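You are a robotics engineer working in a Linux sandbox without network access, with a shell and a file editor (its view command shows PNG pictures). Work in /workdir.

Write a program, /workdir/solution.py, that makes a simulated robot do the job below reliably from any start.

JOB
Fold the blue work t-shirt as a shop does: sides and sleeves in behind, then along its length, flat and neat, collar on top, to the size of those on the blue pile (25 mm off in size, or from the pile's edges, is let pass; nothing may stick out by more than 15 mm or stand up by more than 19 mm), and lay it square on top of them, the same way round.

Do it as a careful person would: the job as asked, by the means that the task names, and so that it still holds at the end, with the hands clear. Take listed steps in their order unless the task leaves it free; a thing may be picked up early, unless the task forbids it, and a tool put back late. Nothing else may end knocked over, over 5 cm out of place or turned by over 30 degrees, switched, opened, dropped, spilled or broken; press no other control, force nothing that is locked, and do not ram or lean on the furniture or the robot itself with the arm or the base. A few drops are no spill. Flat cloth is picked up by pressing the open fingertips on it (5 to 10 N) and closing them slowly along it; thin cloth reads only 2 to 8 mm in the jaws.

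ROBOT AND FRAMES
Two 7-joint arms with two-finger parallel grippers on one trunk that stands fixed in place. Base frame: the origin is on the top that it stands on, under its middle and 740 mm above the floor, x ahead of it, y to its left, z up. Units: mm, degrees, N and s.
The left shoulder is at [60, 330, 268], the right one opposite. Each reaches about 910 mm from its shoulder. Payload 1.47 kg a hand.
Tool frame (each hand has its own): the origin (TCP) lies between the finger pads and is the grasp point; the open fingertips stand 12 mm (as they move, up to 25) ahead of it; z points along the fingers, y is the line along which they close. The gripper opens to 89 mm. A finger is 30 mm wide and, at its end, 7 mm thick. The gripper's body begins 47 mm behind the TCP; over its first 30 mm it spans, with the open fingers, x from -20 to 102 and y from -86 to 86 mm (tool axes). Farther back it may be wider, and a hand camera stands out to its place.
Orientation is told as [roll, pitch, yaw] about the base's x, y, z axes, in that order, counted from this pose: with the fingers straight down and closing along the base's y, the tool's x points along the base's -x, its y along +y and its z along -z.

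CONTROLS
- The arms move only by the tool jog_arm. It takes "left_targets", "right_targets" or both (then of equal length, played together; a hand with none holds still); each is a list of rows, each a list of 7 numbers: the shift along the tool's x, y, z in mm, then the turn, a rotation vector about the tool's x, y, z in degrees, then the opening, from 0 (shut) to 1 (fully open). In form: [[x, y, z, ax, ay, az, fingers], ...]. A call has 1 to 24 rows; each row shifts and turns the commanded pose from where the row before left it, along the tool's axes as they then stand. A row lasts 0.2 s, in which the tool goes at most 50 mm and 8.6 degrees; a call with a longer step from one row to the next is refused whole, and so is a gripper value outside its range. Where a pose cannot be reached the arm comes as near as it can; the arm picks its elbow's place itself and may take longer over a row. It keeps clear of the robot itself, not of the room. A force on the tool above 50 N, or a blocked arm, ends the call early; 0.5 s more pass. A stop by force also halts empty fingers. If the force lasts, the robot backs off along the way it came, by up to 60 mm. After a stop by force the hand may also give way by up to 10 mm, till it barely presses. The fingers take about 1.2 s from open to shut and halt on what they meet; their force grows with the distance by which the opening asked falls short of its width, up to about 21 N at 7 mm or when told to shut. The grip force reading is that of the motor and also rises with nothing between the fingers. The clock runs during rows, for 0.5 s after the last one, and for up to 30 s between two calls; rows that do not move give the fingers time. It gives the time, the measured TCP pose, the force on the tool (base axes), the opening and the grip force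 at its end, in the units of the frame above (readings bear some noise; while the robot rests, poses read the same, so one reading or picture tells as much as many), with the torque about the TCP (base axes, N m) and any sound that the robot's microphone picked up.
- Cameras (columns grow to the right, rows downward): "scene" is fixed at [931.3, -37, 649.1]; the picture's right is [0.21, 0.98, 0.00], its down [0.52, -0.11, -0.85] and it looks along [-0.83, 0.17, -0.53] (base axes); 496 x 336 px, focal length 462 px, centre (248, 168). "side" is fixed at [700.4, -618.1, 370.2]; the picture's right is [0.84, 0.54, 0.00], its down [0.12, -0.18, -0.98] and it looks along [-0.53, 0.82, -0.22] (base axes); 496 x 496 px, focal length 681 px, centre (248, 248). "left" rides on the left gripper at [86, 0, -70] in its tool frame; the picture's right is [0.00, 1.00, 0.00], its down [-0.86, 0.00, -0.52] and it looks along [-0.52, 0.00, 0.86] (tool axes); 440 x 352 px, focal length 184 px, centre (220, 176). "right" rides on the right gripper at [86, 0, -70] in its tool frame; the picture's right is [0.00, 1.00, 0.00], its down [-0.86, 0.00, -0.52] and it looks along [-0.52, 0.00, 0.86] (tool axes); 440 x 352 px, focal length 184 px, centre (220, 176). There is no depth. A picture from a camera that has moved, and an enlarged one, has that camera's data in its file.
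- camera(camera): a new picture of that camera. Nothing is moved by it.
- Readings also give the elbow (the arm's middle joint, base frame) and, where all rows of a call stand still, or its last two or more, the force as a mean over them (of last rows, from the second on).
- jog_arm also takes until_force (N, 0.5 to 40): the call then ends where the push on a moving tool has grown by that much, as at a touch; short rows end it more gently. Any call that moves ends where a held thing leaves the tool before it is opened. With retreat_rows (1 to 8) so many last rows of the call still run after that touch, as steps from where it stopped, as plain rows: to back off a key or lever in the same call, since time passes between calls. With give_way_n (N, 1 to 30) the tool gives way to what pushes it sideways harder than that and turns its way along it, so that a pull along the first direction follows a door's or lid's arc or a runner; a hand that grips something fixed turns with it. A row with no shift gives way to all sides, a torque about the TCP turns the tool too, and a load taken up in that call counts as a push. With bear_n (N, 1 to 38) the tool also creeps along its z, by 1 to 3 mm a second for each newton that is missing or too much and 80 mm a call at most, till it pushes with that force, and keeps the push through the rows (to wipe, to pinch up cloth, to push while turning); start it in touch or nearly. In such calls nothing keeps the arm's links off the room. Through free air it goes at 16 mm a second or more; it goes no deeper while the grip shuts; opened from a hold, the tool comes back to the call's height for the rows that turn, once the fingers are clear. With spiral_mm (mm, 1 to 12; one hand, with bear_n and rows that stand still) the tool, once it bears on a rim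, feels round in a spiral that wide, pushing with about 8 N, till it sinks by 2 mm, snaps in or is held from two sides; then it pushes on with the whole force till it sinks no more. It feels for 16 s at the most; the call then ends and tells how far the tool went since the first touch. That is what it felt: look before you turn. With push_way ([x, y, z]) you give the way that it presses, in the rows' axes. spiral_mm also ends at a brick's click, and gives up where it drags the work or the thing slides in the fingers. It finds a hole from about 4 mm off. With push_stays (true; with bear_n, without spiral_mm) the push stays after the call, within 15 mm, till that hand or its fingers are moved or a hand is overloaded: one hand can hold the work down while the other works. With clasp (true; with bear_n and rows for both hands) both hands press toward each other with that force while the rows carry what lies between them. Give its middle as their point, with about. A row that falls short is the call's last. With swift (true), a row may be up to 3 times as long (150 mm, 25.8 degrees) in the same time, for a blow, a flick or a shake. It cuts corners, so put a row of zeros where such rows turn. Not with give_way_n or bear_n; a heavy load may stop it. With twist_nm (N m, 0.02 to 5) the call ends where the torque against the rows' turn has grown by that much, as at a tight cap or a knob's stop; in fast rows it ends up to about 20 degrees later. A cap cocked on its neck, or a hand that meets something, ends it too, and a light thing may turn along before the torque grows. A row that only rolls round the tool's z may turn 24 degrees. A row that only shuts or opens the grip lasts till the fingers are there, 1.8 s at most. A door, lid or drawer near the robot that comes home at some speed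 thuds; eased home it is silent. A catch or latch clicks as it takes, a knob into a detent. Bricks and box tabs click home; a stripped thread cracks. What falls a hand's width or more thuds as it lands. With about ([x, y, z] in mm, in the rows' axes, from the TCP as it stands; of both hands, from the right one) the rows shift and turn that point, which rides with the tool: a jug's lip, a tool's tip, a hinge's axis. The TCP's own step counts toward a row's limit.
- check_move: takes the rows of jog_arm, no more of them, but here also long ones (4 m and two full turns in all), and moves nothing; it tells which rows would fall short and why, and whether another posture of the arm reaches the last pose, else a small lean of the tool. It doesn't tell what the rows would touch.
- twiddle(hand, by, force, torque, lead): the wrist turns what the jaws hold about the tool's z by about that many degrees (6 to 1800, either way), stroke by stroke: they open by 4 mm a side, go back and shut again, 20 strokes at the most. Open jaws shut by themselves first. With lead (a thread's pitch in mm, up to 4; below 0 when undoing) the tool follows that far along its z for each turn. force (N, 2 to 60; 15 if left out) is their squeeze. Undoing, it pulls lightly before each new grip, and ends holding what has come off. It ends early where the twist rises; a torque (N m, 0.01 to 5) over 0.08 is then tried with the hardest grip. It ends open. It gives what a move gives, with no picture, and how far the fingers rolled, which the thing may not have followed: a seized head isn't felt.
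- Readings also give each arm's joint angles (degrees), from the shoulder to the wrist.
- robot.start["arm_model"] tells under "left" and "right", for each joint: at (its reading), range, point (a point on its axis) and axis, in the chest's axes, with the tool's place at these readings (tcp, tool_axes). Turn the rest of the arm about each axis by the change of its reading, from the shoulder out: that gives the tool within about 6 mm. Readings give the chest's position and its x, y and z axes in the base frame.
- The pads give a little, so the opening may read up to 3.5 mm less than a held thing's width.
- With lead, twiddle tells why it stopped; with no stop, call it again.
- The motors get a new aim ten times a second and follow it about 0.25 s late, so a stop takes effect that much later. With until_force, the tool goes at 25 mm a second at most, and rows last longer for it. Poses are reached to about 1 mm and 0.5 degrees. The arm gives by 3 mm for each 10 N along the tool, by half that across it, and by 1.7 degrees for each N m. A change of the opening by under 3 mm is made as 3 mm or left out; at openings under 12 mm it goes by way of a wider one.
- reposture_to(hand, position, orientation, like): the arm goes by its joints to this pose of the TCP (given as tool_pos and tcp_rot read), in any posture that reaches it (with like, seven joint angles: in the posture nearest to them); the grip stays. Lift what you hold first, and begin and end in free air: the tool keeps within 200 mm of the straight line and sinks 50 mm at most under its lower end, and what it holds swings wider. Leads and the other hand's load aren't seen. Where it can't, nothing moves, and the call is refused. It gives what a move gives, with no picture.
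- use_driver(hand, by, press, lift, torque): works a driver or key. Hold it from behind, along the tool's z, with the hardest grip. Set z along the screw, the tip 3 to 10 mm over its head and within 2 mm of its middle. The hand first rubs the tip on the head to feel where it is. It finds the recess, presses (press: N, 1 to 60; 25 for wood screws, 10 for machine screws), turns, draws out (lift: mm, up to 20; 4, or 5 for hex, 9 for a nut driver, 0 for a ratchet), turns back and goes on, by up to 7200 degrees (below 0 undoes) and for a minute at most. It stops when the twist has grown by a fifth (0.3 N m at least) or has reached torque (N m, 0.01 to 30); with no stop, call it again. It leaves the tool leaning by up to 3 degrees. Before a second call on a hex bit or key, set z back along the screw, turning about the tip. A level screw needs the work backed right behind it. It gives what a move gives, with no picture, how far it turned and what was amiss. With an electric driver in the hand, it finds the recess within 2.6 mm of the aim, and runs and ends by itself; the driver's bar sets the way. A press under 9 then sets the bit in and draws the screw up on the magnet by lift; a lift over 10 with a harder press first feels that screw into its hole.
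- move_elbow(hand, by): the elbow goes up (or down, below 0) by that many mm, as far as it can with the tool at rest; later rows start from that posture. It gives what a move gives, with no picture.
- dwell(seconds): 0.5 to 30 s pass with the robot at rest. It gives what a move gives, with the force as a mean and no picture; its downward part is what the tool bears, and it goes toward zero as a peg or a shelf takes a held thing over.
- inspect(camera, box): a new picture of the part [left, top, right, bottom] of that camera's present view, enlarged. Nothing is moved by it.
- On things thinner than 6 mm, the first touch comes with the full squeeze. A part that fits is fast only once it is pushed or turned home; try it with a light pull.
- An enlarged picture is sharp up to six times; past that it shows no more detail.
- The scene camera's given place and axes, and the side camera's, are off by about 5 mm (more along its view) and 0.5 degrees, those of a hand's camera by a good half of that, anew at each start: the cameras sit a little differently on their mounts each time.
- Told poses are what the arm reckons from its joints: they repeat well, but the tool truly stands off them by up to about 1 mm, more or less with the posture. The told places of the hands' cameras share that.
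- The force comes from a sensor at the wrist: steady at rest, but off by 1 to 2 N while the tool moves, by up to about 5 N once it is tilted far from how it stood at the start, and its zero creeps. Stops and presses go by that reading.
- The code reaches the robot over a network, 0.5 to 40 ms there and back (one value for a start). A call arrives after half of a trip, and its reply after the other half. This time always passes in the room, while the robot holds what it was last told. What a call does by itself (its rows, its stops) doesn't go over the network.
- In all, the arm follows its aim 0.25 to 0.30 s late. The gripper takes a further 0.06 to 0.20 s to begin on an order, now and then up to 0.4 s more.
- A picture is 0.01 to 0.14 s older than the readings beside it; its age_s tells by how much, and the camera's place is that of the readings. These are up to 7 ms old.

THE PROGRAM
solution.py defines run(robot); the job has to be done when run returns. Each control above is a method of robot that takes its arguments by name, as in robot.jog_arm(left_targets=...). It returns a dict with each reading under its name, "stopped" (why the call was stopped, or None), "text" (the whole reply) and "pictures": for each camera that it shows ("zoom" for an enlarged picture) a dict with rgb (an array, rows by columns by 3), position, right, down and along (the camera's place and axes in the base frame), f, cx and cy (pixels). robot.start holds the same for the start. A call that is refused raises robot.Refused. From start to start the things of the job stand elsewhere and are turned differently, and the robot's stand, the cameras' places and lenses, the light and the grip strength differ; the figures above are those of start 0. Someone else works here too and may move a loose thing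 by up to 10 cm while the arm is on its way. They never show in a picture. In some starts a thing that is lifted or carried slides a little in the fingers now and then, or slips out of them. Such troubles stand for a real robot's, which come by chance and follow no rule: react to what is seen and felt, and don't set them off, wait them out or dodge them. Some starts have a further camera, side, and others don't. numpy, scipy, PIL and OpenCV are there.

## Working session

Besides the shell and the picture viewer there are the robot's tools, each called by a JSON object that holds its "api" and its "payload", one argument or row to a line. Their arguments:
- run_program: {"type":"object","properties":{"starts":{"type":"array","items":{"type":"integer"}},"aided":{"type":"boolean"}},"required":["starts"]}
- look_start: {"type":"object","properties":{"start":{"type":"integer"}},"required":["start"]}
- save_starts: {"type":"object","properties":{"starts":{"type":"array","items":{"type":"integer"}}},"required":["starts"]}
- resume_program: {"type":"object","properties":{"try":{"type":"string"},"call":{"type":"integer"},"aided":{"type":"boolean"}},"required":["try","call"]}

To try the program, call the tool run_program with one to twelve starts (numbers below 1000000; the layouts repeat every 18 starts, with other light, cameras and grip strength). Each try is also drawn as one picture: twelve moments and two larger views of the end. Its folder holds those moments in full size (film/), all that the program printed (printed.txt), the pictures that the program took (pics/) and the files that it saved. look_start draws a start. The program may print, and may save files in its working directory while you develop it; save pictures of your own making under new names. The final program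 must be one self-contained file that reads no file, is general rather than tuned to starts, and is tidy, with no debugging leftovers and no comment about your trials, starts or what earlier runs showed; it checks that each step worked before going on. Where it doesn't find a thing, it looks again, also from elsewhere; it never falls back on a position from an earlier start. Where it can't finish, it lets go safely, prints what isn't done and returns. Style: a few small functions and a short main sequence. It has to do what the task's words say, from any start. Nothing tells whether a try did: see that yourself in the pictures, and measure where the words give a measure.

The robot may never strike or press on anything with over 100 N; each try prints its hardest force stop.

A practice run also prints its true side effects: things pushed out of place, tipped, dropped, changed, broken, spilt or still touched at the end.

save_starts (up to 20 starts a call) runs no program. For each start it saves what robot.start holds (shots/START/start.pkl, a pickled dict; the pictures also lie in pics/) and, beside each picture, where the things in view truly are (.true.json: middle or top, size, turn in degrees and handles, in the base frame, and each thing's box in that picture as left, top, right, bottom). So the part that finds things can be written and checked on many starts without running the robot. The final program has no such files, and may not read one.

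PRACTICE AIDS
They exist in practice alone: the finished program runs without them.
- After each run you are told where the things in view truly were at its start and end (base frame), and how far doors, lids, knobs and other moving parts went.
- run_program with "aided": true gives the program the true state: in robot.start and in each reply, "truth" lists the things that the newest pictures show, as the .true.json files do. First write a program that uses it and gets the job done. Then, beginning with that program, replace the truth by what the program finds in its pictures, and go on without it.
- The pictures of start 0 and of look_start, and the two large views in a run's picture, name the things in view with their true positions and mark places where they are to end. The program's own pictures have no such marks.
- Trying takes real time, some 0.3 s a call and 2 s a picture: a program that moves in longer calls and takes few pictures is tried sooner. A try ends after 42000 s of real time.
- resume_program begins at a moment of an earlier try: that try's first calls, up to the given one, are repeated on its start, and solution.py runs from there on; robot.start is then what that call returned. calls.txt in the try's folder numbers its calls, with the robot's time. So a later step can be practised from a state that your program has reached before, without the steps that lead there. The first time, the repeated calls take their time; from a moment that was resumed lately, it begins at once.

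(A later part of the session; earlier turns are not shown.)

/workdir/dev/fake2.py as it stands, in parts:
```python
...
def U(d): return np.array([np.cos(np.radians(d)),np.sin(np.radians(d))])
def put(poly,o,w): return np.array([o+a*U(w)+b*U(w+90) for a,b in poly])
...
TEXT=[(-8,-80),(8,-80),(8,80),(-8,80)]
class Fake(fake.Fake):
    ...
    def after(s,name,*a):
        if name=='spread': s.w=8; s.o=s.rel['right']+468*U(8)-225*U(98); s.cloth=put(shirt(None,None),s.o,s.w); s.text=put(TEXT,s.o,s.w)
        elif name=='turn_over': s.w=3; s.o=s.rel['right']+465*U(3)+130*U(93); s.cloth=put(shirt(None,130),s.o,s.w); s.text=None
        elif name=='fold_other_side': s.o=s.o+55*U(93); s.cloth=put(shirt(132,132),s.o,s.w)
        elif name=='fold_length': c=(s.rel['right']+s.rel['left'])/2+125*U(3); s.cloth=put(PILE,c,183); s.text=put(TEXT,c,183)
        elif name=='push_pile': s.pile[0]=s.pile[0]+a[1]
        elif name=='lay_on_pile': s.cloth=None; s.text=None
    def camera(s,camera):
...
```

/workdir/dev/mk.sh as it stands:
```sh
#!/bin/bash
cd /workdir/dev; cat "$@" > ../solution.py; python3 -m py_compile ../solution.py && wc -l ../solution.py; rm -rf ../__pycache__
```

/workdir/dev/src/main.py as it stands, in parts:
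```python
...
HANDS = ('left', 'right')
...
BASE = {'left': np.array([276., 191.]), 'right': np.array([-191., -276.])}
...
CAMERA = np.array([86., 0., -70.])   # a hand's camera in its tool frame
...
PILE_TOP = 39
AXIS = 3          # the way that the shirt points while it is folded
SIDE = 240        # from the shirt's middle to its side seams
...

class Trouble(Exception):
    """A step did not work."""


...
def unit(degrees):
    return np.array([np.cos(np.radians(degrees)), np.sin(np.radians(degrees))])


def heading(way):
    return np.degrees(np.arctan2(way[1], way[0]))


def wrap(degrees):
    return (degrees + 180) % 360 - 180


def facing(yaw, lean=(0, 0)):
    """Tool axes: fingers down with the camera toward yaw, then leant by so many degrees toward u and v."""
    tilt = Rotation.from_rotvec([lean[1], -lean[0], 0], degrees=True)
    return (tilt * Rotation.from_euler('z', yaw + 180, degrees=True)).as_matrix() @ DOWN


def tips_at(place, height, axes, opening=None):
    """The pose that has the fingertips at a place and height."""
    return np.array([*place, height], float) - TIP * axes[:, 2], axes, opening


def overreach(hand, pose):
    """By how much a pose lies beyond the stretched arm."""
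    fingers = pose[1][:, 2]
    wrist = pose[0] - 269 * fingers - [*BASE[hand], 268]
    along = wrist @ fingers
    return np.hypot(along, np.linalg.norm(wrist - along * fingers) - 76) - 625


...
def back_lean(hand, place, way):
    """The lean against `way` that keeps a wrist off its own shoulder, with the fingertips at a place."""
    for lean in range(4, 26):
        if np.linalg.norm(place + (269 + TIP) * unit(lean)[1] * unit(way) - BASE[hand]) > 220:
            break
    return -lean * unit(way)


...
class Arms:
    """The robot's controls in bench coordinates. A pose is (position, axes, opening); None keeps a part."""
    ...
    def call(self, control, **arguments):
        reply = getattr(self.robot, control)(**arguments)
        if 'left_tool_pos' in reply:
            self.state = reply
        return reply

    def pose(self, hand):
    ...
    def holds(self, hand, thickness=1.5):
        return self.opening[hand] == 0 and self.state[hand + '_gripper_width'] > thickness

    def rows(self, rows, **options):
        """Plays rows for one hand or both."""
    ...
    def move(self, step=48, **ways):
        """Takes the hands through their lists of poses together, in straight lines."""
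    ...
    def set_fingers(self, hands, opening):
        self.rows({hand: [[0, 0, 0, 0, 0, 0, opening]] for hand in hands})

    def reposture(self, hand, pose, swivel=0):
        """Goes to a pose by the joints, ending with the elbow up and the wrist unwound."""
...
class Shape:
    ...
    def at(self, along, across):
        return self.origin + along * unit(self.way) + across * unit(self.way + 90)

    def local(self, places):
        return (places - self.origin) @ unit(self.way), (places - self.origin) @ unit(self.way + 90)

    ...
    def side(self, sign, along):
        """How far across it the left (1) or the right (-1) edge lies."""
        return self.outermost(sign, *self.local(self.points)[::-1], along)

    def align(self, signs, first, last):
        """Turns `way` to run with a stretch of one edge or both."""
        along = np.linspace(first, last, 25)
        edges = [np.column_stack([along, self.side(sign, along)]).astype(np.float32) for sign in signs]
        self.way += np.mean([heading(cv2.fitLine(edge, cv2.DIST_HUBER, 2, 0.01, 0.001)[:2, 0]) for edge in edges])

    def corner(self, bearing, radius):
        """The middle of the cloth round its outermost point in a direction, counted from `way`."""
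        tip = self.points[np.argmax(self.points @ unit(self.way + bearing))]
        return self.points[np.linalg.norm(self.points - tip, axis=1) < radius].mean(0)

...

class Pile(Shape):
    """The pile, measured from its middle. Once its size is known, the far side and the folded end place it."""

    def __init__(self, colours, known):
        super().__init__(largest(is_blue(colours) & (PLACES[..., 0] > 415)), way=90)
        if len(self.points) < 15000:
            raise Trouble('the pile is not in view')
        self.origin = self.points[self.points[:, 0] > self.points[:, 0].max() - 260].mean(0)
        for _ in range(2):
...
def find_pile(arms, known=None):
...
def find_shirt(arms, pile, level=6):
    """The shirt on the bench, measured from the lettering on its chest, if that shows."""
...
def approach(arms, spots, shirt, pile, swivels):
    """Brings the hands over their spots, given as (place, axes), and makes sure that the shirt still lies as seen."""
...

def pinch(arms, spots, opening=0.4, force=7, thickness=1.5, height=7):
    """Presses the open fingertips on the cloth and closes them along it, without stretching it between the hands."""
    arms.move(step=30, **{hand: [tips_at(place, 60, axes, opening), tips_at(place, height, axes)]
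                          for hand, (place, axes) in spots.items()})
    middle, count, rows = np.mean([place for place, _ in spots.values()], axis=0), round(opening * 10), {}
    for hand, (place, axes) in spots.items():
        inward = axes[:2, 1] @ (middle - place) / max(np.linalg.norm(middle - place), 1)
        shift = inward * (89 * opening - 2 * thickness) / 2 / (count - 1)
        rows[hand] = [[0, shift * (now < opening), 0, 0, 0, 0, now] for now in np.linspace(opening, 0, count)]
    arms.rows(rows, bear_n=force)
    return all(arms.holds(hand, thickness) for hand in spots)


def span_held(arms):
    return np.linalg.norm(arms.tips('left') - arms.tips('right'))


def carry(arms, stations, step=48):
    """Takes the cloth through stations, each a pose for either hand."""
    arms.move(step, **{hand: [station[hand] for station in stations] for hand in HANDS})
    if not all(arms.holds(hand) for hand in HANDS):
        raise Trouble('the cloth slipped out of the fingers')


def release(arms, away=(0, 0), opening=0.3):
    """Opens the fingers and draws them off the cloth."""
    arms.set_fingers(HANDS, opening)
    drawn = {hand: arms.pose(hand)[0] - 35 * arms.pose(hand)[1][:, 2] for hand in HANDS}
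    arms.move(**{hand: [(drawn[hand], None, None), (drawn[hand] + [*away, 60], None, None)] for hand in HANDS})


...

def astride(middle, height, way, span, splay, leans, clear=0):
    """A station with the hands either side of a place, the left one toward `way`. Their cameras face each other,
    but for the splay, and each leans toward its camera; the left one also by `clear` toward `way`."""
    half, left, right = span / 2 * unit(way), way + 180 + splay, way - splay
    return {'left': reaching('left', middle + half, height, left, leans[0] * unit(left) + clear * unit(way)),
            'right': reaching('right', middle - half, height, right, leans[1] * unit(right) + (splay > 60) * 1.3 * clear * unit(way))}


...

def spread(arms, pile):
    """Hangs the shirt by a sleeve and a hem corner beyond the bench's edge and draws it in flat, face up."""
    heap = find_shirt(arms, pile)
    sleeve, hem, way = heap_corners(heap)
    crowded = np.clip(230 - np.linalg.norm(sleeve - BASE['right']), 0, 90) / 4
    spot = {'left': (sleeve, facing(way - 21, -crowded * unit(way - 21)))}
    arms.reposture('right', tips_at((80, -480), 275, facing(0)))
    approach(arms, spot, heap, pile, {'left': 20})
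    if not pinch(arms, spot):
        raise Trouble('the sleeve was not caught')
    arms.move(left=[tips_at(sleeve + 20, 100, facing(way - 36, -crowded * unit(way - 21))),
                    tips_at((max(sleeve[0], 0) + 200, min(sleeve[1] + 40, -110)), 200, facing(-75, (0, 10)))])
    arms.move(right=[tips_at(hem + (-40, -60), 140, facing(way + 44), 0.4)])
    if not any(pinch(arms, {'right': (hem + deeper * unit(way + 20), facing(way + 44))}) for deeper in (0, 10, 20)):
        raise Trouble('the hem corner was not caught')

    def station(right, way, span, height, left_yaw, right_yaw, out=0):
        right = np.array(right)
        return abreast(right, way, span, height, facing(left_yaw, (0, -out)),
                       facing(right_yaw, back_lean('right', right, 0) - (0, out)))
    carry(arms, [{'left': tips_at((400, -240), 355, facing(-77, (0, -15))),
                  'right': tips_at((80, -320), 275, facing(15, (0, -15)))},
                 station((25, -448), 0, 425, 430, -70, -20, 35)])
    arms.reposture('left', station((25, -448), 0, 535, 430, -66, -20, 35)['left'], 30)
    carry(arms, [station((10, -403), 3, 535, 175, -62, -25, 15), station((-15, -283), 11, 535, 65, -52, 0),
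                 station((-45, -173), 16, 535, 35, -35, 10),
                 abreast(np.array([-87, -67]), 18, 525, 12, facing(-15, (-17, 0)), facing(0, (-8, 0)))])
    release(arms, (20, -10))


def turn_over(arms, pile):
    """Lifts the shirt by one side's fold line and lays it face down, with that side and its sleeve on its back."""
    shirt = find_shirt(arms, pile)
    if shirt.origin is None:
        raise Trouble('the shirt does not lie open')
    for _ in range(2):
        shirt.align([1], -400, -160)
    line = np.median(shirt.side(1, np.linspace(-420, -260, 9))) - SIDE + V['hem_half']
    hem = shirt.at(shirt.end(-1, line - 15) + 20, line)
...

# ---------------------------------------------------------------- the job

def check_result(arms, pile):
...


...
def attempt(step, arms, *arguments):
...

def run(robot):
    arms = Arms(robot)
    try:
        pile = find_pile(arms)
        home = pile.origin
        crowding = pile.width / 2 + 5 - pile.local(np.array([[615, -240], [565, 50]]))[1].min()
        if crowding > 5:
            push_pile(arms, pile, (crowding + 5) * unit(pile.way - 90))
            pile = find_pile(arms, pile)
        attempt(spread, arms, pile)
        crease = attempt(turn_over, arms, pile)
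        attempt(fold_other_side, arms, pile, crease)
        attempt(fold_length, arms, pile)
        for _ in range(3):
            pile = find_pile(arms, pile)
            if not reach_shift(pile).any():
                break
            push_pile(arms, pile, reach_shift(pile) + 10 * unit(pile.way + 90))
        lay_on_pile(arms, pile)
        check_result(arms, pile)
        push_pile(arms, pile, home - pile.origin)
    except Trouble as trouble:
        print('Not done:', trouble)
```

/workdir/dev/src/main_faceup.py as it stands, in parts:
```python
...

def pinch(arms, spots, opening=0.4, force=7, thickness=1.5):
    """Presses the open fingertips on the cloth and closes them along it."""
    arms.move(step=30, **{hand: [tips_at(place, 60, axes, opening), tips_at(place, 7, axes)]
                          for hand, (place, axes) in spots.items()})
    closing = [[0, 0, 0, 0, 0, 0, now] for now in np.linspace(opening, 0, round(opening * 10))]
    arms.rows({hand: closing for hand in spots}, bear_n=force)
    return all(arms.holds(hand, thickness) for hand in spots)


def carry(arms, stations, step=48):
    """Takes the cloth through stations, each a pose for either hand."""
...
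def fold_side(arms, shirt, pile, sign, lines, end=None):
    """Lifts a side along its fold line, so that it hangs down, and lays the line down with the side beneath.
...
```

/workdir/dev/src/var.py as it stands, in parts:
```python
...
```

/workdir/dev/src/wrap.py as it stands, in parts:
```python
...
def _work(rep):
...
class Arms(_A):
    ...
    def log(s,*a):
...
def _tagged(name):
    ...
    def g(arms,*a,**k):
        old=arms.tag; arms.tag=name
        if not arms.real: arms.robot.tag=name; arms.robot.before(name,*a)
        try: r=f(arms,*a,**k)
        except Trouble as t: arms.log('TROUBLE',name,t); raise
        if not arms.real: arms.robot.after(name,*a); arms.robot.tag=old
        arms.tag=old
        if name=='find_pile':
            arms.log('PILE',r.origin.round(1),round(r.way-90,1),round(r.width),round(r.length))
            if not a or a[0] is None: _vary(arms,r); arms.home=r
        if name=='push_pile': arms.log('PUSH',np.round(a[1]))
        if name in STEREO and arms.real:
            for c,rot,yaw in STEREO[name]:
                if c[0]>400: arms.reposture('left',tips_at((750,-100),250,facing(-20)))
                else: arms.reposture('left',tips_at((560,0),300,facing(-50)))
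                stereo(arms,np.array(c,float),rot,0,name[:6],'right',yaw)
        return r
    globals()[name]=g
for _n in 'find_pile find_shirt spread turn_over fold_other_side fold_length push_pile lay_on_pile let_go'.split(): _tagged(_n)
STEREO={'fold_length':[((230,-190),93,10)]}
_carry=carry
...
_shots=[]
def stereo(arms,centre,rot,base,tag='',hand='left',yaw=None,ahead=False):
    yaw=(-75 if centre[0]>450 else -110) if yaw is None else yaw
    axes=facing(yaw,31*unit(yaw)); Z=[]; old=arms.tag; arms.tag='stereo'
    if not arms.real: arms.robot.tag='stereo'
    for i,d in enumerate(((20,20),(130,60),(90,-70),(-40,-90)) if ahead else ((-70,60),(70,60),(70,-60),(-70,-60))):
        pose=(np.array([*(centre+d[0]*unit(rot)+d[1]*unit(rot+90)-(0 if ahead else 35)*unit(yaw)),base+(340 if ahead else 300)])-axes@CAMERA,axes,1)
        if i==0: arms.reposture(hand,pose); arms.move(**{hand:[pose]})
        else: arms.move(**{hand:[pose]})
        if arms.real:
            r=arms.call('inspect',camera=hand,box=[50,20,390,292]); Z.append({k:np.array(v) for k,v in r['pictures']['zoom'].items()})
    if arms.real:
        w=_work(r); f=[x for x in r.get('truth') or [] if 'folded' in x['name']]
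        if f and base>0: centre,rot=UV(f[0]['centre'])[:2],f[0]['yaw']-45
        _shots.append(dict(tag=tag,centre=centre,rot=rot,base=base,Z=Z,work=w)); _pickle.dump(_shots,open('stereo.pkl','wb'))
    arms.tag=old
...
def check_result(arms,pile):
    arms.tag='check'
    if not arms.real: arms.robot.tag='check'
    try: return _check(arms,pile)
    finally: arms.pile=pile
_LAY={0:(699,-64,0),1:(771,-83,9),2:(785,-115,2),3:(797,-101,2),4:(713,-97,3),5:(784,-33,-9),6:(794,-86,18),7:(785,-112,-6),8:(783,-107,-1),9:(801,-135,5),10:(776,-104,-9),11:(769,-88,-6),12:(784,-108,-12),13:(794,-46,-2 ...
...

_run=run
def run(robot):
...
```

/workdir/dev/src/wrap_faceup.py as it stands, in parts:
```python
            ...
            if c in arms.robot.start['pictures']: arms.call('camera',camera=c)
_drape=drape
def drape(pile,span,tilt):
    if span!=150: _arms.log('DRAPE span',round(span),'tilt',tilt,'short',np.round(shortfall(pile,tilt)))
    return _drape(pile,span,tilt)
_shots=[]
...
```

```bash
cd /workdir/dev; cp src/main.py src/main_facedown.py; cp src/wrap.py src/wrap_facedown.py; python3 - <<'E'
s=open('src/main_facedown.py').read()
head=s[:s.index('def astride(')]
a=head.index('AXIS = 3'); b=head.index('class Trouble')
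head=head[:a]+'''AXIS = 5          # the way that the shirt points while its sides are folded
SIDE = 240        # from the shirt's middle to its side seams
SLEEVE = 345      # and to its sleeves' ends
V = dict(tension=24, last=4, half=(132, 132), over=(70, 70), share=0.5, margin=10, low=22, lean=20, hem_top=0.45, wall=-62, drag_step=48,
         near=70, far=60, direct=1, pinch_lean=48, kink=5, open=0.6, force=8, hang=5, longer=12, roll=30, step=36, start=150, bias=0,
         turn=12, end=24, end_z=17)


'''+head[b:]
a=head.index('    def corner(self'); b=head.index('class Pile(')
head=head[:a].rstrip()+'\n\n\n'+head[b:]
a=head.index('def pinch('); b=head.index('def span_held')
head=head[:a]+'''def pinch(arms, spots, opening=0.4, force=7, thickness=1.5):
    """Presses the open fingertips on the cloth and closes them along it."""
    arms.move(step=30, **{hand: [tips_at(place, 60, axes, opening), tips_at(place, 5 + 15 * abs(axes[2, 0]), axes)]
                          for hand, (place, axes) in spots.items()})
    closing = [[0, 0, 0, 0, 0, 0, now] for now in np.linspace(opening, 0, round(opening * 10))]
    arms.rows({hand: closing for hand in spots}, bear_n=force)
    return all(arms.holds(hand, thickness) for hand in spots)


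'''+head[b:]
spread=s[s.index('def spread('):s.index('def turn_over(')]
tail='''def astride(right, height, way, span, lean, roll=0, kink=0, tilt=0):
    """A station with a fold running from the right fingertips to the left ones. The right hand leans along it."""
    line = Rotation.from_euler('ZYX', [way, -tilt, roll], degrees=True).as_matrix()
    left = np.array([*right, height]) + span * line[:, 0]
    swung = Rotation.from_euler('z', kink, degrees=True).as_matrix()
    poses = [tips_at(left[:2], left[2], line @ facing(0, (more, 0))) for more in range(0, 40, 2)]
    return {'left': next((pose for pose in poses if overreach('left', pose) < -10), poses[-1]),
            'right': tips_at(right, height, swung @ line @ facing(0, (lean, 0)))}


# ---------------------------------------------------------------- the steps

def push_pile(arms, pile, travel, turn=0):
    """Slides the pile sideways, toward the right arm or (below 0) away from it, and turns it by pushing off centre."""
    sign = np.sign(travel)
    along = np.clip(14400 * np.radians(turn) / travel, -100, 100)
    turn = np.degrees(along * travel / 14400)

    def pusher(share, gap, height, lean):
        way = pile.way + share * turn
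        middle = pile.origin + share * travel * unit(pile.way + 90 + share * turn / 2)
        inward = way + sign * 90
        place = middle + along * unit(way) - (pile.width / 2 + 22 + gap + max(-lean, 0) / 2) * unit(inward)
        return tips_at(place, height, facing(inward + 180, lean * unit(inward)), 0.7)
    lean = next((lean for lean in range(15, -40, -2) if overreach('left', pusher(0, 25, -3, lean)) < -5), -40)
    arms.reposture('left', pusher(0, 25, 130, lean))
    arms.move(step=30, left=[pusher(0, 25, 100, lean), pusher(0, 25, -3, lean)])
    arms.move(step=12, left=[pusher(share, 0, -3, lean) for share in (0, 0.5, 1)])
    arms.move(left=[pusher(1, 25, 10, lean), pusher(1, 25, 140, lean)])


'''+spread+'''def fold_side(arms, shirt, pile, sign, lines, ends):
    """Lifts a side along its fold line, so that it hangs down, and draws the line out with the side trailing beneath.

    `lines` tells how far across the shirt the line lies at the hem and at the shoulder, `ends` where these go.
    """
    hem = shirt.at(shirt.end(-1, lines[0] - 15 * sign) + 20, lines[0])
    shoulder = shirt.at(shirt.end(1, lines[1]) - 20, lines[1])
    span, way = np.linalg.norm(shoulder - hem), heading(shoulder - hem)
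    spots = {'right': (hem, facing(way, back_lean('right', hem, way))), 'left': (shoulder, facing(way))}
    approach(arms, spots, shirt, pile, {'left': 25, 'right': 0})
    if not pinch(arms, spots):
        raise Trouble('the side was not caught')

    starts, ends = np.array([hem, shoulder]), ends(hem, shoulder)
    outward = unit(way + 90 * sign)
    sleeve = SLEEVE - sign * lines[1]
    flap = SIDE - sign * lines[0]
    tops = np.array([flap + V['hem_top'] * (sleeve - flap), sleeve]) + 5

    def station(places, heights, tension, lean, ahead=0):
        right, way = places[0] + ahead * unit(heading(places[1] - places[0])), heading(places[1] - places[0])
        left = right + np.sqrt((span + tension) ** 2 - (heights[1] - heights[0]) ** 2) * unit(way)
        left_lean = -lean * outward + back_lean('left', left + 5 * lean * outward, way)
        right_lean = -(sign < 0) * lean * outward + back_lean('right', right + (sign < 0) * 5 * lean * outward, way)
        return {'left': tips_at(left, heights[1], facing(way, left_lean)),
                'right': tips_at(right, heights[0], facing(way - (sign > 0) * lean / 3, right_lean))}

    def slope(heights, lean, ahead):
        heights = np.array(heights, float)
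        return station(starts + np.outer(V['margin'] - heights, outward), heights, V['tension'], lean, ahead)
    carry(arms, [station(starts - 25 * outward, (60, 60), V['tension'] / 2, 0, 5), slope(tops, 0, 10)])
    carry(arms, [slope((flap - 25, sleeve - 35), V['lean'] / 2, 10), slope((45, 50), V['lean'], 6),
                 station(0.4 * starts + 0.6 * ends, (V['low'],) * 2, V['tension'] * 0.7, V['lean']),
                 station(ends, (7, 7), V['last'], V['lean'])], V['drag_step'])
    release(arms)


def open_shirt(arms, pile):
    shirt = find_shirt(arms, pile)
    if shirt.origin is None:
        raise Trouble('the shirt does not lie open')
    shirt.align([1], -380, -160)
    shirt.align([1], -420, -160)
    return shirt


def fold_wall_side(arms, pile):
    """The side is folded in farther than it is to stay, since folding the other one rolls part of it out again."""
    shirt = open_shirt(arms, pile)
    lines = np.array(V['half']) - V['share'] * np.array(V['over'])
    end = np.array([-85, V['wall']])
    fold_side(arms, shirt, pile, 1, lines, lambda hem, shoulder: np.array([end, end + 600 * unit(AXIS)]))


def fold_front_side(arms, pile):
    shirt = open_shirt(arms, pile)
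    shirt.align([1], -420, 0)
    edge = np.median(shirt.side(1, np.linspace(-400, 0, 21)))
    lines = edge - 2 * np.array(V['half']) + V['share'] * np.array(V['over'])
    fold_side(arms, shirt, pile, -1, lines, lambda *ends: ends + np.outer(V['over'], unit(shirt.way - 90)))


def drape(pile, span):
    """Stations that unroll the hanging shirt from the pile's collar end to its folded end."""
    end, across = V['end'] - pile.length / 2, span / 2 + (V['far'] - V['near']) / 2 + V['bias']
    path = ((V['start'], 355, 0), (V['start'] - 5, 296, 0), (20, 172, 0), (end + 75, 80, 0.4), (end + 28, 36, 0.8), (end, V['end_z'], 1))
    stations = []
    for along, height, share in path:
        right = pile.at(along, across)
        kink = np.clip(heading(right - BASE['right']) - pile.way + 90, -1, 1)
        choices = [(lean, 0) for lean in range(V['pinch_lean'], 69, 2)] + [(68, tilt) for tilt in range(1, 12)]
        options = [astride(right, PILE_TOP + height, pile.way - 90, span, lean, share * V['roll'], kink * min(lean - V['pinch_lean'], 8), tilt)
                   for lean, tilt in choices]
        stations.append(next((option for option in options if overreach('right', option['right']) < -2), options[-1]))
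    return stations


def bring_pile(arms, pile):
    """Brings the pile as near to the right arm as the shirt lets it come, and turns its collars that way."""
    shirt = find_shirt(arms, pile)
    turn = max(V['turn'] + 90 - pile.way, 0)
    along, across = pile.local(shirt.points)
    gaps = across - pile.width / 2 - np.radians(turn) * along
    travel = gaps[np.abs(along) < pile.length / 2 + 20].min() - 15
    if travel > 10:
        push_pile(arms, pile, travel, turn)


def lay_on_pile(arms, pile):
    """Lifts the strip across its middle, so that both halves hang down, and drapes it onto the pile."""
    shirt = find_shirt(arms, pile, 10)
    if shirt.origin is None:
        raise Trouble('the shirt does not lie open')
    for _ in range(2):
        shirt.align([1], -420, 0)
    fold = shirt.end(1, np.arange(-100, 100, 4)).max() - pile.length - V['longer']
    lanes = fold + np.linspace(-30, 30, 7)
    wall, front = np.median(shirt.side(1, lanes)), np.median(shirt.side(-1, lanes))
    span = wall - front - V['near'] - V['far']
    right, way, lean = shirt.at(fold, wall - V['near']), shirt.way - 90, V['pinch_lean']
    left = right + span * unit(way)
    arms.reposture('left', tips_at((540, -200), 200, facing(way)), 10)
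    if V['direct']:
        spots = {'right': (right, facing(way + V['kink'], lean * unit(way + V['kink']))), 'left': (left, facing(way))}
    else:
        spots = {'right': (right, facing(way, 20 * unit(way))), 'left': (left, facing(way, -12 * unit(way)))}
    approach(arms, spots, shirt, pile, {'left': 25, 'right': 10})
    if not any(pinch(arms, spots, opening, V['force'], 5.5) for opening in (V['open'], V['open'] + 0.1)):
        print('not all layers were caught')
    if not V['direct']:
        right, way = right + 30 * unit(way), way + 12
        carry(arms, [{'right': tips_at(right, 12, facing(way, 20 * unit(way))), 'left': tips_at(right + span * unit(way), 10, facing(way, -12 * unit(way)))}])
        arms.set_fingers(['right'], 0.26)
        arms.move(right=[astride(right, 3 + 15 * unit(lean)[1], way, span, lean)['right']])
        arms.set_fingers(['right'], 0)

    span += V['hang']
    first, *rest = drape(pile, span)
    carry(arms, [astride(right + (15, -5), 110, way + 10, span, lean), astride(right + (70, 0), 270, way + 32, span, lean),
                 astride((400, -130), 400, -10, span, lean)], 40)
    carry(arms, [astride((500, -40), 400, 5, span, lean + 4), first], 40)
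    carry(arms, rest, V['step'])
    arms.set_fingers(HANDS, 0.3)
    back, aside = unit(pile.way + 180), unit(pile.way + 90)
    arms.move(**{hand: [(arms.pose(hand)[0] + [*(25 * back + 10 * aside), 12], None, None),
                        (arms.pose(hand)[0] + [*(35 * back + 40 * aside), 90], None, None)] for hand in HANDS})
    arms.move(right=[tips_at((350, -300), 220, facing(0, (40, 0)))])


'''+s[s.index('# ---------------------------------------------------------------- the job'):s.index('def run(')]+'''def run(robot):
    arms = Arms(robot)
    try:
        home = pile = find_pile(arms)
        crowding = pile.width / 2 + 5 - pile.local(np.array([[625, -280], [600, -40]]))[1].min()
        if crowding > 5:
            push_pile(arms, pile, -crowding - 10, max(V['turn'] + 90 - pile.way, 0))
            pile = find_pile(arms, pile)
        attempt(spread, arms, pile)
        attempt(fold_wall_side, arms, pile)
        attempt(fold_front_side, arms, pile)
        bring_pile(arms, pile)
        pile = find_pile(arms, pile)
        lay_on_pile(arms, pile)
        check_result(arms, pile)
        travel = pile.local(home.origin)[1]
        if abs(travel) > 25:
            push_pile(arms, pile, travel, home.way - pile.way)
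    except Trouble as trouble:
        print('Not done:', trouble)
'''
open('src/main.py','w').write(head+tail)

w=open('src/wrap_facedown.py').read()
w=w.replace("spread turn_over fold_other_side fold_length push_pile lay_on_pile let_go","spread fold_wall_side fold_front_side push_pile lay_on_pile let_go")
w=w.replace("arms.log('PUSH',np.round(a[1]))","arms.log('PUSH',np.round(a[1:]))")
a=w.index("        if name in STEREO"); b=w.index("        return r\n    globals()[name]=g")
w=w[:a]+'''        if name in STEREO:
            arms.reposture('left',tips_at((750,-100),250,facing(-20)))
            stereo(arms,np.array([250.,-200]),0,0,name[5:9],'right',[((u,v),100 if u<200 else 70) for u,v in ((-20,-150),(0,-280),(140,-290),(130,-140),(280,-130),(290,-280),(440,-270),(430,-120),(540,-190))])
'''+w[b:]
w=w.replace("STEREO={'fold_length':[((230,-190),93,10)]}","STEREO=['fold_wall_side','fold_front_side']")
a=w.index("def stereo("); b=w.index("    if arms.real:\n        w=_work(r); f=[x for x in r.get('truth') or [] if 'folded' in x['name']]\n        if f and base")
w=w[:a]+'''def stereo(arms,centre,rot,base,tag,hand,views):
    Z=[]; old=arms.tag; arms.tag='stereo'
    if not arms.real: arms.robot.tag='stereo'
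    for i,(c,yaw) in enumerate(views):
        axes=facing(yaw,31*unit(yaw))
        pose=(np.array([*(c-45*unit(yaw)),base+310])-axes@CAMERA,axes,1)
        if i==0: arms.reposture(hand,pose); arms.move(**{hand:[pose]})
        else: arms.move(**{hand:[pose]})
        if arms.real:
            r=arms.call('inspect',camera=hand,box=[60,10,380,266]); Z.append({k:np.array(v) for k,v in r['pictures']['zoom'].items()})
'''+w[b:]
a=w.index("    finally: arms.pile=pile"); b=w.index("_LAY=")
w=w[:a]+"    finally: stereo(arms,pile.origin,pile.way-90,39,'end','left',[(pile.at(a,c),-60) for a,c in ((130,70),(130,-70),(10,-70),(10,70),(-100,70),(-100,-70))])\n"+w[b:]
w=w[:w.index("_run=run")]+'''_drape=drape
def drape(pile,span):
    S=_drape(pile,span); _arms.log('DRAPE span',round(span),[(round(np.degrees(np.arccos(-s['right'][1][2,2]))),round(overreach('right',s['right']))) for s in S]); return S
'''
open('src/wrap.py','w').write(w)

f=open('fake2.py').read()
a=f.index("        elif name=='turn_over'"); b=f.index("        elif name=='lay_on_pile'")
f=f[:a]+'''        elif name=='fold_wall_side': s.w=5; s.o=s.rel['right']+465*U(5)-97*U(95); s.cloth=put(shirt(100,None),s.o,s.w); s.text=put(TEXT,s.o,s.w)
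        elif name=='fold_front_side': s.o=s.o-68*U(95); s.cloth=put(shirt(134,134),s.o,s.w); s.text=put(TEXT,s.o,s.w)
        elif name=='push_pile':
            al=np.clip(14400*np.radians(a[2])/a[1],-100,100); t=np.degrees(al*a[1]/14400); s.pile=[s.pile[0]+a[1]*U(s.pile[1]+90+t/2),s.pile[1]+t]
'''+f[b:]
open('fake2.py','w').write(f)
E
echo "SNAP=['lay_on_pile']; VAR={}" > src/var.py; ./mk.sh src/main.py src/wrap.py src/var.py; python3 fake2.py 1 3 | cut -c1-220
```

```text
719 ../solution.py
start 3
   # PILE [ 796.6 -102.1] 2.1 275 351
   # LAYOUT 3 {'tension': 24, 'last': 4, 'half': (132, 132), 'over': (70, 70), 'share': 0.5, 'margin': 10, 'low': 22, 'lean': 20, 'hem_top': 0.45, 'wall': -62, 'drag_step': 48, 'near': 70, 'far': 60, 'direct': 1, 'pinch_
 20  36.4 spread     l[449, 86, 130] q[-24, -34, 3, 163, 9, 67, 4] r[-59, -77, 131] q[62, -43, 35, 163, 32, 65, 27] !pole 32 r body
 21  38.6 find_shirt l[550, 116, 336] q[-55, -47, 0, 143, 31, 82, -89] r[-59, -77, 131] q[62, -43, 35, 163, 32, 65, 27] !pole 32 r body
   # PUSH [71. 10.]
   # PILE [ 726.1 -109.9] 11.6 275 351
 86 131.1 lay_on_pile l[540, -200, 225] q[1, 1, 10, 117, 0, 63, -28] r[205, -118, 137] q[78, 17, 10, 118, -43, 80, 143] !arms 15 Lsho-Rf2
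   # DRAPE span 148 [(58, -3), (52, -2), (48, -26), (49, -20), (54, -8), (58, -2)]
 94 148.1 lay_on_pile l[821, -255, 73] q[18, 69, -24, 49, -26, 73, 63] r[670, -283, 69] q[24, 85, 49, 42, -1, 18, -25] !arms -14 Lw2-Rcam
 95 148.8 lay_on_pile l[821, -255, 73] q[18, 69, -24, 49, -26, 73, 63] r[670, -283, 69] q[24, 85, 49, 42, -1, 18, -25] !arms -14 Lw2-Rcam
 96 149.9 lay_on_pile l[788, -296, 163] q[21, 76, -43, 23, -5, 91, 53] r[638, -325, 159] q[10, 68, 50, 65, 0, 16, -22] !arms -19 Lw2-Rcam
 97 151.8 lay_on_pile l[788, -296, 163] q[21, 76, -43, 23, -5, 91, 53] r[334, -300, 239] q[-22, -18, 67, 138, 59, 15, -48] !arms -25 Lwri-Rcam
over [-2. -9. -3. -3.] (None, 0)
   # PUSH [-71.  -9.]
170 {'wall': (56, 'up', 'spread'), 'back': (-43, 'up', 'fold_wall_side'), 'arms': (-25, 'Lwri-Rcam', 'lay_on_pile'), 'self': (23, 'r wri-sho', 'fold_front_side'), 'pole': (32, 'r body', 'spread'), 'lim': (2, 'r J4', 'fol
```

```bash
cd /workdir/dev; sed -i 's/longer=12, roll=30/longer=12, roll=0/' src/main.py; ./mk.sh src/main.py src/wrap.py src/var.py; (python3 fake2.py 1 0 1 2 4 5 6 7 8 > /tmp/a.txt & python3 fake2.py 1 9 10 11 12 13 14 15 16 17 > /tmp/b.txt; wait); cat /tmp/a.txt /tmp/b.txt | grep -v "LAYOUT\|pole 3[0-9]\|^over" | sed 's/ q\[[^]]*\]//g' | cut -c1-250
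```

```text
719 ../solution.py
start 0
   # PILE [699. -65.] -0.0 274 350
   # PUSH [-78.  12.]
   # PILE [776.7 -56.8] 11.9 274 350
   # PUSH [58.  0.]
   # PILE [719.7 -69. ] 12.1 274 350
 92 140.0 lay_on_pile l[540, -200, 225] r[207, -118, 137] !arms 13 Lsho-Rf2
 93 142.2 lay_on_pile l[225, -279, 145] r[207, -118, 137] !arms 20 Lsho-Rf2
   # DRAPE span 148 [(60, -2), (56, -9), (48, -23), (48, -27), (48, -19), (48, -12)]
171 {'wall': (76, 'elb', 'spread'), 'back': (-43, 'up', 'fold_wall_side'), 'self': (23, 'r wri-sho', 'fold_front_side'), 'pole': (32, 'r body', 'spread'), 'lim': (2, 'r J4', 'fold_wall_side'), 'short': (0, 'left', 'stereo'), 'arms': (13, 'Lsho-Rf2', 
start 1
   # PILE [770.6 -84. ] 8.9 274 351
   # PUSH [47.  3.]
   # PILE [724.9 -92.2] 11.8 274 351
 86 130.9 lay_on_pile l[540, -200, 225] r[206, -118, 137] !arms 14 Lsho-Rf2
   # DRAPE span 148 [(60, -5), (54, -5), (48, -23), (48, -24), (48, -15), (48, -8)]
   # PUSH [-46.  -3.]
169 {'wall': (76, 'elb', 'spread'), 'back': (-43, 'up', 'fold_wall_side'), 'arms': (14, 'Lsho-Rf2', 'lay_on_pile'), 'self': (23, 'r wri-sho', 'fold_front_side'), 'pole': (32, 'r body', 'spread'), 'lim': (2, 'r J4', 'fold_wall_side'), 'short': (0, 'le
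start 2
   # PILE [ 784.6 -116. ] 2.1 275 351
   # PUSH [56. 10.]
   # PILE [ 728.6 -122.8] 12.0 275 351
 86 130.9 lay_on_pile l[540, -200, 225] r[206, -118, 137] !arms 14 Lsho-Rf2
   # DRAPE span 148 [(58, -6), (52, -5), (48, -26), (48, -22), (48, -11), (48, -2)]
   # PUSH [-56. -10.]
169 {'wall': (74, 'up', 'spread'), 'back': (-43, 'up', 'fold_wall_side'), 'arms': (14, 'Lsho-Rf2', 'lay_on_pile'), 'self': (23, 'r wri-sho', 'fold_front_side'), 'pole': (32, 'r body', 'spread'), 'lim': (2, 'r J4', 'fold_wall_side'), 'short': (0, 'lef
start 4
   # PILE [712.4 -98.2] 3.0 275 349
   # PUSH [-56.   9.]
   # PILE [768.2 -91.3] 12.0 275 349
 14  20.5 spread     l[15, -123, 145] r[80, -480, 300] !pole 29 l wri
 18  27.7 spread     l[215, -114, 225] r[80, -480, 300] !pole 26 l wri
   # PUSH [42.  0.]
   # PILE [727.  -99.7] 11.9 275 349
 92 139.2 lay_on_pile l[540, -200, 225] r[207, -118, 137] !arms 13 Lsho-Rf2
 93 141.4 lay_on_pile l[226, -278, 145] r[207, -118, 137] !arms 19 Lsho-Rf2
   # DRAPE span 148 [(60, -6), (54, -6), (48, -23), (48, -23), (48, -13), (48, -5)]
170 {'wall': (61, 'up', 'spread'), 'back': (-43, 'up', 'fold_wall_side'), 'arms': (13, 'Lsho-Rf2', 'lay_on_pile'), 'self': (23, 'r wri-sho', 'fold_front_side'), 'pole': (26, 'l wri', 'spread'), 'lim': (2, 'r J4', 'fold_wall_side'), 'short': (0, 'left
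start 5
   # PILE [783.3 -33.9] -8.8 274 351
   # PUSH [-34.  21.]
   # PILE [817.5 -35.1] 4.1 274 351
   # PUSH [105.   8.]
   # PILE [713.8 -50. ] 12.3 274 351
 92 140.4 lay_on_pile l[540, -200, 225] r[205, -118, 137] !arms 14 Lsho-Rf2
   # DRAPE span 148 [(62, -6), (56, -7), (48, -24), (48, -29), (48, -22), (48, -16)]
   # PUSH [-71. -21.]
180 {'wall': (58, 'elb', 'push_pile'), 'back': (-43, 'up', 'fold_wall_side'), 'arms': (14, 'Lsho-Rf2', 'lay_on_pile'), 'self': (23, 'r wri-sho', 'fold_front_side'), 'pole': (31, 'l wri', 'spread'), 'lim': (2, 'r J4', 'fold_wall_side'), 'short': (0, '
start 6
   # PILE [793.8 -87. ] 17.8 275 351
   # PUSH [63.  0.]
   # PILE [ 734.1 -105.9] 17.1 275 351
 86 131.1 lay_on_pile l[540, -200, 225] r[206, -118, 137] !arms 14 Lsho-Rf2
   # DRAPE span 148 [(58, -8), (52, -8), (48, -18), (48, -5), (54, -4), (79, 2)]
 96 149.9 lay_on_pile l[819, -275, 199] r[689, -320, 147] !lim 0 r J4 !short -29 right
 97 152.0 lay_on_pile l[819, -275, 199] r[470, -309, 306] !lim 0 r J4 !short -152 right
 98 154.2 check      l[677, 83, 396] r[470, -309, 306] !lim 0 r J4
100 156.4 stereo     l[588, 69, 245] r[470, -309, 306] !lim 0 r J4
101 157.1 stereo     l[588, 69, 245] r[470, -309, 306] !lim 0 r J4
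102 158.2 stereo     l[721, 111, 245] r[470, -309, 306] !lim 0 r J4
103 159.3 stereo     l[757, -4, 245] r[470, -309, 306] !lim 0 r J4
104 160.4 stereo     l[623, -45, 245] r[470, -309, 306] !lim 0 r J4
105 161.5 stereo     l[655, -150, 245] r[470, -309, 306] !lim 0 r J4
106 162.6 stereo     l[789, -109, 245] r[470, -309, 306] !lim 0 r J4
107 164.8 push_pile  l[552, -165, 154] r[470, -309, 306] !lim 0 r J4
108 166.5 push_pile  l[552, -165, 21] r[470, -309, 306] !lim 0 r J4
109 168.8 push_pile  l[637, -141, 21] r[470, -309, 306] !lim 0 r J4
110 170.1 push_pile  l[613, -148, 164] r[470, -309, 306] !lim 0 r J4
   # PUSH [-63.   1.]
170 {'wall': (61, 'up', 'spread'), 'back': (-43, 'up', 'fold_wall_side'), 'arms': (14, 'Lsho-Rf2', 'lay_on_pile'), 'self': (23, 'r wri-sho', 'fold_front_side'), 'pole': (32, 'r body', 'spread'), 'lim': (0, 'r J4', 'lay_on_pile'), 'short': (-152, 'rig
start 7
   # PILE [ 784.5 -112.9] -6.0 275 351
   # PUSH [64. 18.]
   # PILE [ 720.7 -116.1] 11.9 275 351
 86 131.1 lay_on_pile l[540, -200, 225] r[203, -118, 137] !arms 16 Lsho-Rf2
   # DRAPE span 148 [(56, -4), (50, -2), (48, -32), (48, -30), (48, -19), (48, -11)]
   # PUSH [-63. -18.]
170 {'wall': (67, 'up', 'spread'), 'back': (-43, 'up', 'fold_wall_side'), 'arms': (16, 'Lsho-Rf2', 'lay_on_pile'), 'self': (23, 'r wri-sho', 'fold_front_side'), 'pole': (32, 'r body', 'spread'), 'lim': (2, 'r J4', 'fold_wall_side'), 'short': (0, 'lef
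start 8
   # PILE [ 782.1 -107.6] -1.2 275 350
   # PUSH [58. 13.]
   # PILE [ 724.9 -113.6] 12.3 275 350
 86 130.9 lay_on_pile l[540, -200, 225] r[206, -118, 137] !arms 13 Lsho-Rf2
 87 133.1 lay_on_pile l[225, -279, 145] r[206, -118, 137] !arms 20 Lsho-Rf2
   # DRAPE span 148 [(58, -7), (52, -7), (48, -28), (48, -25), (48, -14), (48, -6)]
   # PUSH [-57. -13.]
170 {'wall': (66, 'up', 'spread'), 'back': (-43, 'up', 'fold_wall_side'), 'arms': (13, 'Lsho-Rf2', 'lay_on_pile'), 'self': (23, 'r wri-sho', 'fold_front_side'), 'pole': (32, 'r body', 'spread'), 'lim': (2, 'r J4', 'fold_wall_side'), 'short': (0, 'lef
start 9
   # PILE [ 800.5 -136.5] 5.0 275 350
   # PUSH [66.  7.]
   # PILE [ 735.3 -146.7] 12.2 275 350
 86 130.7 lay_on_pile l[540, -200, 225] r[207, -118, 137] !arms 13 Lsho-Rf2
 87 132.9 lay_on_pile l[225, -279, 145] r[207, -118, 137] !arms 20 Lsho-Rf2
   # DRAPE span 148 [(58, -7), (52, -7), (48, -23), (48, -16), (48, -3), (52, -3)]
   # PUSH [-66.  -7.]
169 {'wall': (74, 'elb', 'stereo'), 'back': (-43, 'up', 'fold_wall_side'), 'self': (23, 'r wri-sho', 'fold_front_side'), 'pole': (32, 'r body', 'spread'), 'lim': (2, 'r J4', 'fold_wall_side'), 'short': (0, 'left', 'push_pile'), 'arms': (13, 'Lsho-Rf2
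start 10
   # PILE [ 775.3 -105.3] -9.1 275 350
   # PUSH [-32.  21.]
   # PILE [ 807.2 -106.4] 3.9 275 350
 14  20.5 spread     l[43, -95, 145] r[80, -480, 300] !pole 27 l wri
 16  21.8 spread     l[43, -95, 30] r[80, -480, 300] !pole 28 l wri
   # PUSH [80.  8.]
   # PILE [ 728.8 -117.5] 11.7 275 350
 92 139.8 lay_on_pile l[540, -200, 225] r[206, -118, 137] !arms 14 Lsho-Rf2
   # DRAPE span 148 [(58, -3), (52, -3), (48, -25), (48, -22), (48, -12), (48, -4)]
   # PUSH [-48. -21.]
179 {'wall': (61, 'up', 'spread'), 'back': (-43, 'up', 'fold_wall_side'), 'arms': (14, 'Lsho-Rf2', 'lay_on_pile'), 'self': (23, 'r wri-sho', 'fold_front_side'), 'pole': (27, 'l wri', 'spread'), 'lim': (2, 'r J4', 'fold_front_side'), 'short': (0, 'lef
start 11
   # PILE [768.3 -89. ] -6.0 275 351
   # PUSH [-30.  18.]
   # PILE [798.7 -88.6] 6.1 275 351
   # PUSH [73.  6.]
   # PILE [ 726.5 -100. ] 11.7 275 351
 92 140.4 lay_on_pile l[540, -200, 225] r[205, -118, 137] !arms 14 Lsho-Rf2
   # DRAPE span 148 [(60, -6), (54, -6), (48, -23), (48, -23), (48, -14), (48, -6)]
   # PUSH [-43. -18.]
179 {'wall': (63, 'up', 'spread'), 'back': (-43, 'up', 'fold_wall_side'), 'arms': (14, 'Lsho-Rf2', 'lay_on_pile'), 'self': (23, 'r wri-sho', 'fold_front_side'), 'pole': (32, 'r body', 'spread'), 'lim': (2, 'r J4', 'fold_wall_side'), 'short': (0, 'lef
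start 12
   # PILE [ 783.3 -108.6] -12.0 275 352
   # PUSH [-33.  24.]
   # PILE [ 816.2 -111.9] 1.4 275 352
   # PUSH [89. 11.]
   # PILE [ 727.7 -121.9] 12.0 275 352
 92 140.8 lay_on_pile l[540, -200, 225] r[205, -118, 137] !arms 15 Lsho-Rf2
   # DRAPE span 148 [(58, -7), (52, -6), (48, -27), (48, -23), (48, -12), (48, -3)]
   # PUSH [-57. -24.]
180 {'wall': (61, 'up', 'spread'), 'back': (-43, 'up', 'fold_wall_side'), 'arms': (15, 'Lsho-Rf2', 'lay_on_pile'), 'self': (23, 'r wri-sho', 'fold_front_side'), 'pole': (32, 'r body', 'spread'), 'lim': (2, 'r J4', 'fold_wall_side'), 'short': (0, 'lef
start 13
   # PILE [793.4 -46.7] -2.1 275 351
   # PUSH [83. 14.]
   # PILE [711.6 -54. ] 11.9 275 351
 86 131.9 lay_on_pile l[540, -200, 225] r[206, -118, 137] !arms 14 Lsho-Rf2
   # DRAPE span 148 [(60, -3), (54, -2), (48, -27), (48, -33), (48, -26), (48, -20)]
   # PUSH [-82. -14.]
171 {'wall': (60, 'up', 'spread'), 'back': (-43, 'up', 'fold_wall_side'), 'arms': (14, 'Lsho-Rf2', 'lay_on_pile'), 'self': (23, 'r wri-sho', 'fold_front_side'), 'pole': (32, 'r body', 'spread'), 'lim': (2, 'r J4', 'fold_wall_side'), 'short': (0, 'lef
start 14
   # PILE [775.5 -95.6] 2.2 275 350
   # PUSH [51. 10.]
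   # PILE [ 724.8 -101.9] 11.9 275 350
 86 130.3 lay_on_pile l[540, -200, 225] r[207, -118, 137] !arms 13 Lsho-Rf2
 87 132.5 lay_on_pile l[226, -279, 145] r[207, -118, 137] !arms 20 Lsho-Rf2
   # DRAPE span 148 [(58, -2), (54, -9), (48, -26), (48, -25), (48, -15), (48, -8)]
   # PUSH [-51. -10.]
168 {'wall': (76, 'elb', 'spread'), 'back': (-43, 'up', 'fold_wall_side'), 'arms': (13, 'Lsho-Rf2', 'lay_on_pile'), 'self': (23, 'r wri-sho', 'fold_front_side'), 'pole': (32, 'r body', 'spread'), 'lim': (2, 'r J4', 'fold_wall_side'), 'short': (0, 'le
start 15
   # PILE [775.3 -54.8] 1.2 275 351
   # PUSH [60. 11.]
   # PILE [715.3 -62.1] 12.3 275 351
 86 131.1 lay_on_pile l[540, -200, 225] r[206, -118, 137] !arms 14 Lsho-Rf2
   # DRAPE span 148 [(60, -4), (54, -4), (48, -26), (48, -30), (48, -22), (48, -16)]
   # PUSH [-60. -11.]
170 {'wall': (73, 'up', 'spread'), 'back': (-43, 'up', 'fold_wall_side'), 'arms': (14, 'Lsho-Rf2', 'lay_on_pile'), 'self': (23, 'r wri-sho', 'fold_front_side'), 'pole': (32, 'r body', 'spread'), 'lim': (2, 'r J4', 'fold_wall_side'), 'short': (0, 'lef
start 16
   # PILE [689.1 -66.5] 16.0 275 350
   # PUSH [-74.   0.]
   # PILE [760.6 -46. ] 16.5 275 350
   # PUSH [44.  0.]
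   # PILE [718.3 -58.2] 16.7 275 350
 92 140.0 lay_on_pile l[540, -200, 225] r[207, -118, 137] !arms 13 Lsho-Rf2
 93 142.2 lay_on_pile l[226, -279, 145] r[207, -118, 137] !arms 19 Lsho-Rf2
   # DRAPE span 148 [(58, -5), (52, -5), (48, -23), (48, -18), (48, -7), (50, -3)]
   # PUSH [30. -1.]
178 {'wall': (75, 'up', 'spread'), 'back': (-43, 'up', 'fold_wall_side'), 'self': (23, 'r wri-sho', 'fold_front_side'), 'pole': (32, 'r body', 'spread'), 'lim': (2, 'r J4', 'fold_wall_side'), 'short': (0, 'left', 'push_pile'), 'arms': (13, 'Lsho-Rf2'
start 17
   # PILE [769. -37.] -0.0 274 350
   # PUSH [59. 12.]
   # PILE [710.3 -44.2] 12.0 274 350
 86 130.3 lay_on_pile l[540, -200, 225] r[207, -118, 137] !arms 13 Lsho-Rf2
 87 132.5 lay_on_pile l[225, -279, 145] r[207, -118, 137] !arms 20 Lsho-Rf2
   # DRAPE span 148 [(62, -6), (56, -7), (48, -25), (48, -33), (48, -26), (48, -21)]
   # PUSH [-59. -12.]
169 {'wall': (61, 'up', 'spread'), 'back': (-43, 'up', 'fold_wall_side'), 'arms': (13, 'Lsho-Rf2', 'lay_on_pile'), 'self': (23, 'r wri-sho', 'fold_front_side'), 'pole': (32, 'r body', 'spread'), 'lim': (2, 'r J4', 'fold_wall_side'), 'short': (0, 'lef
```

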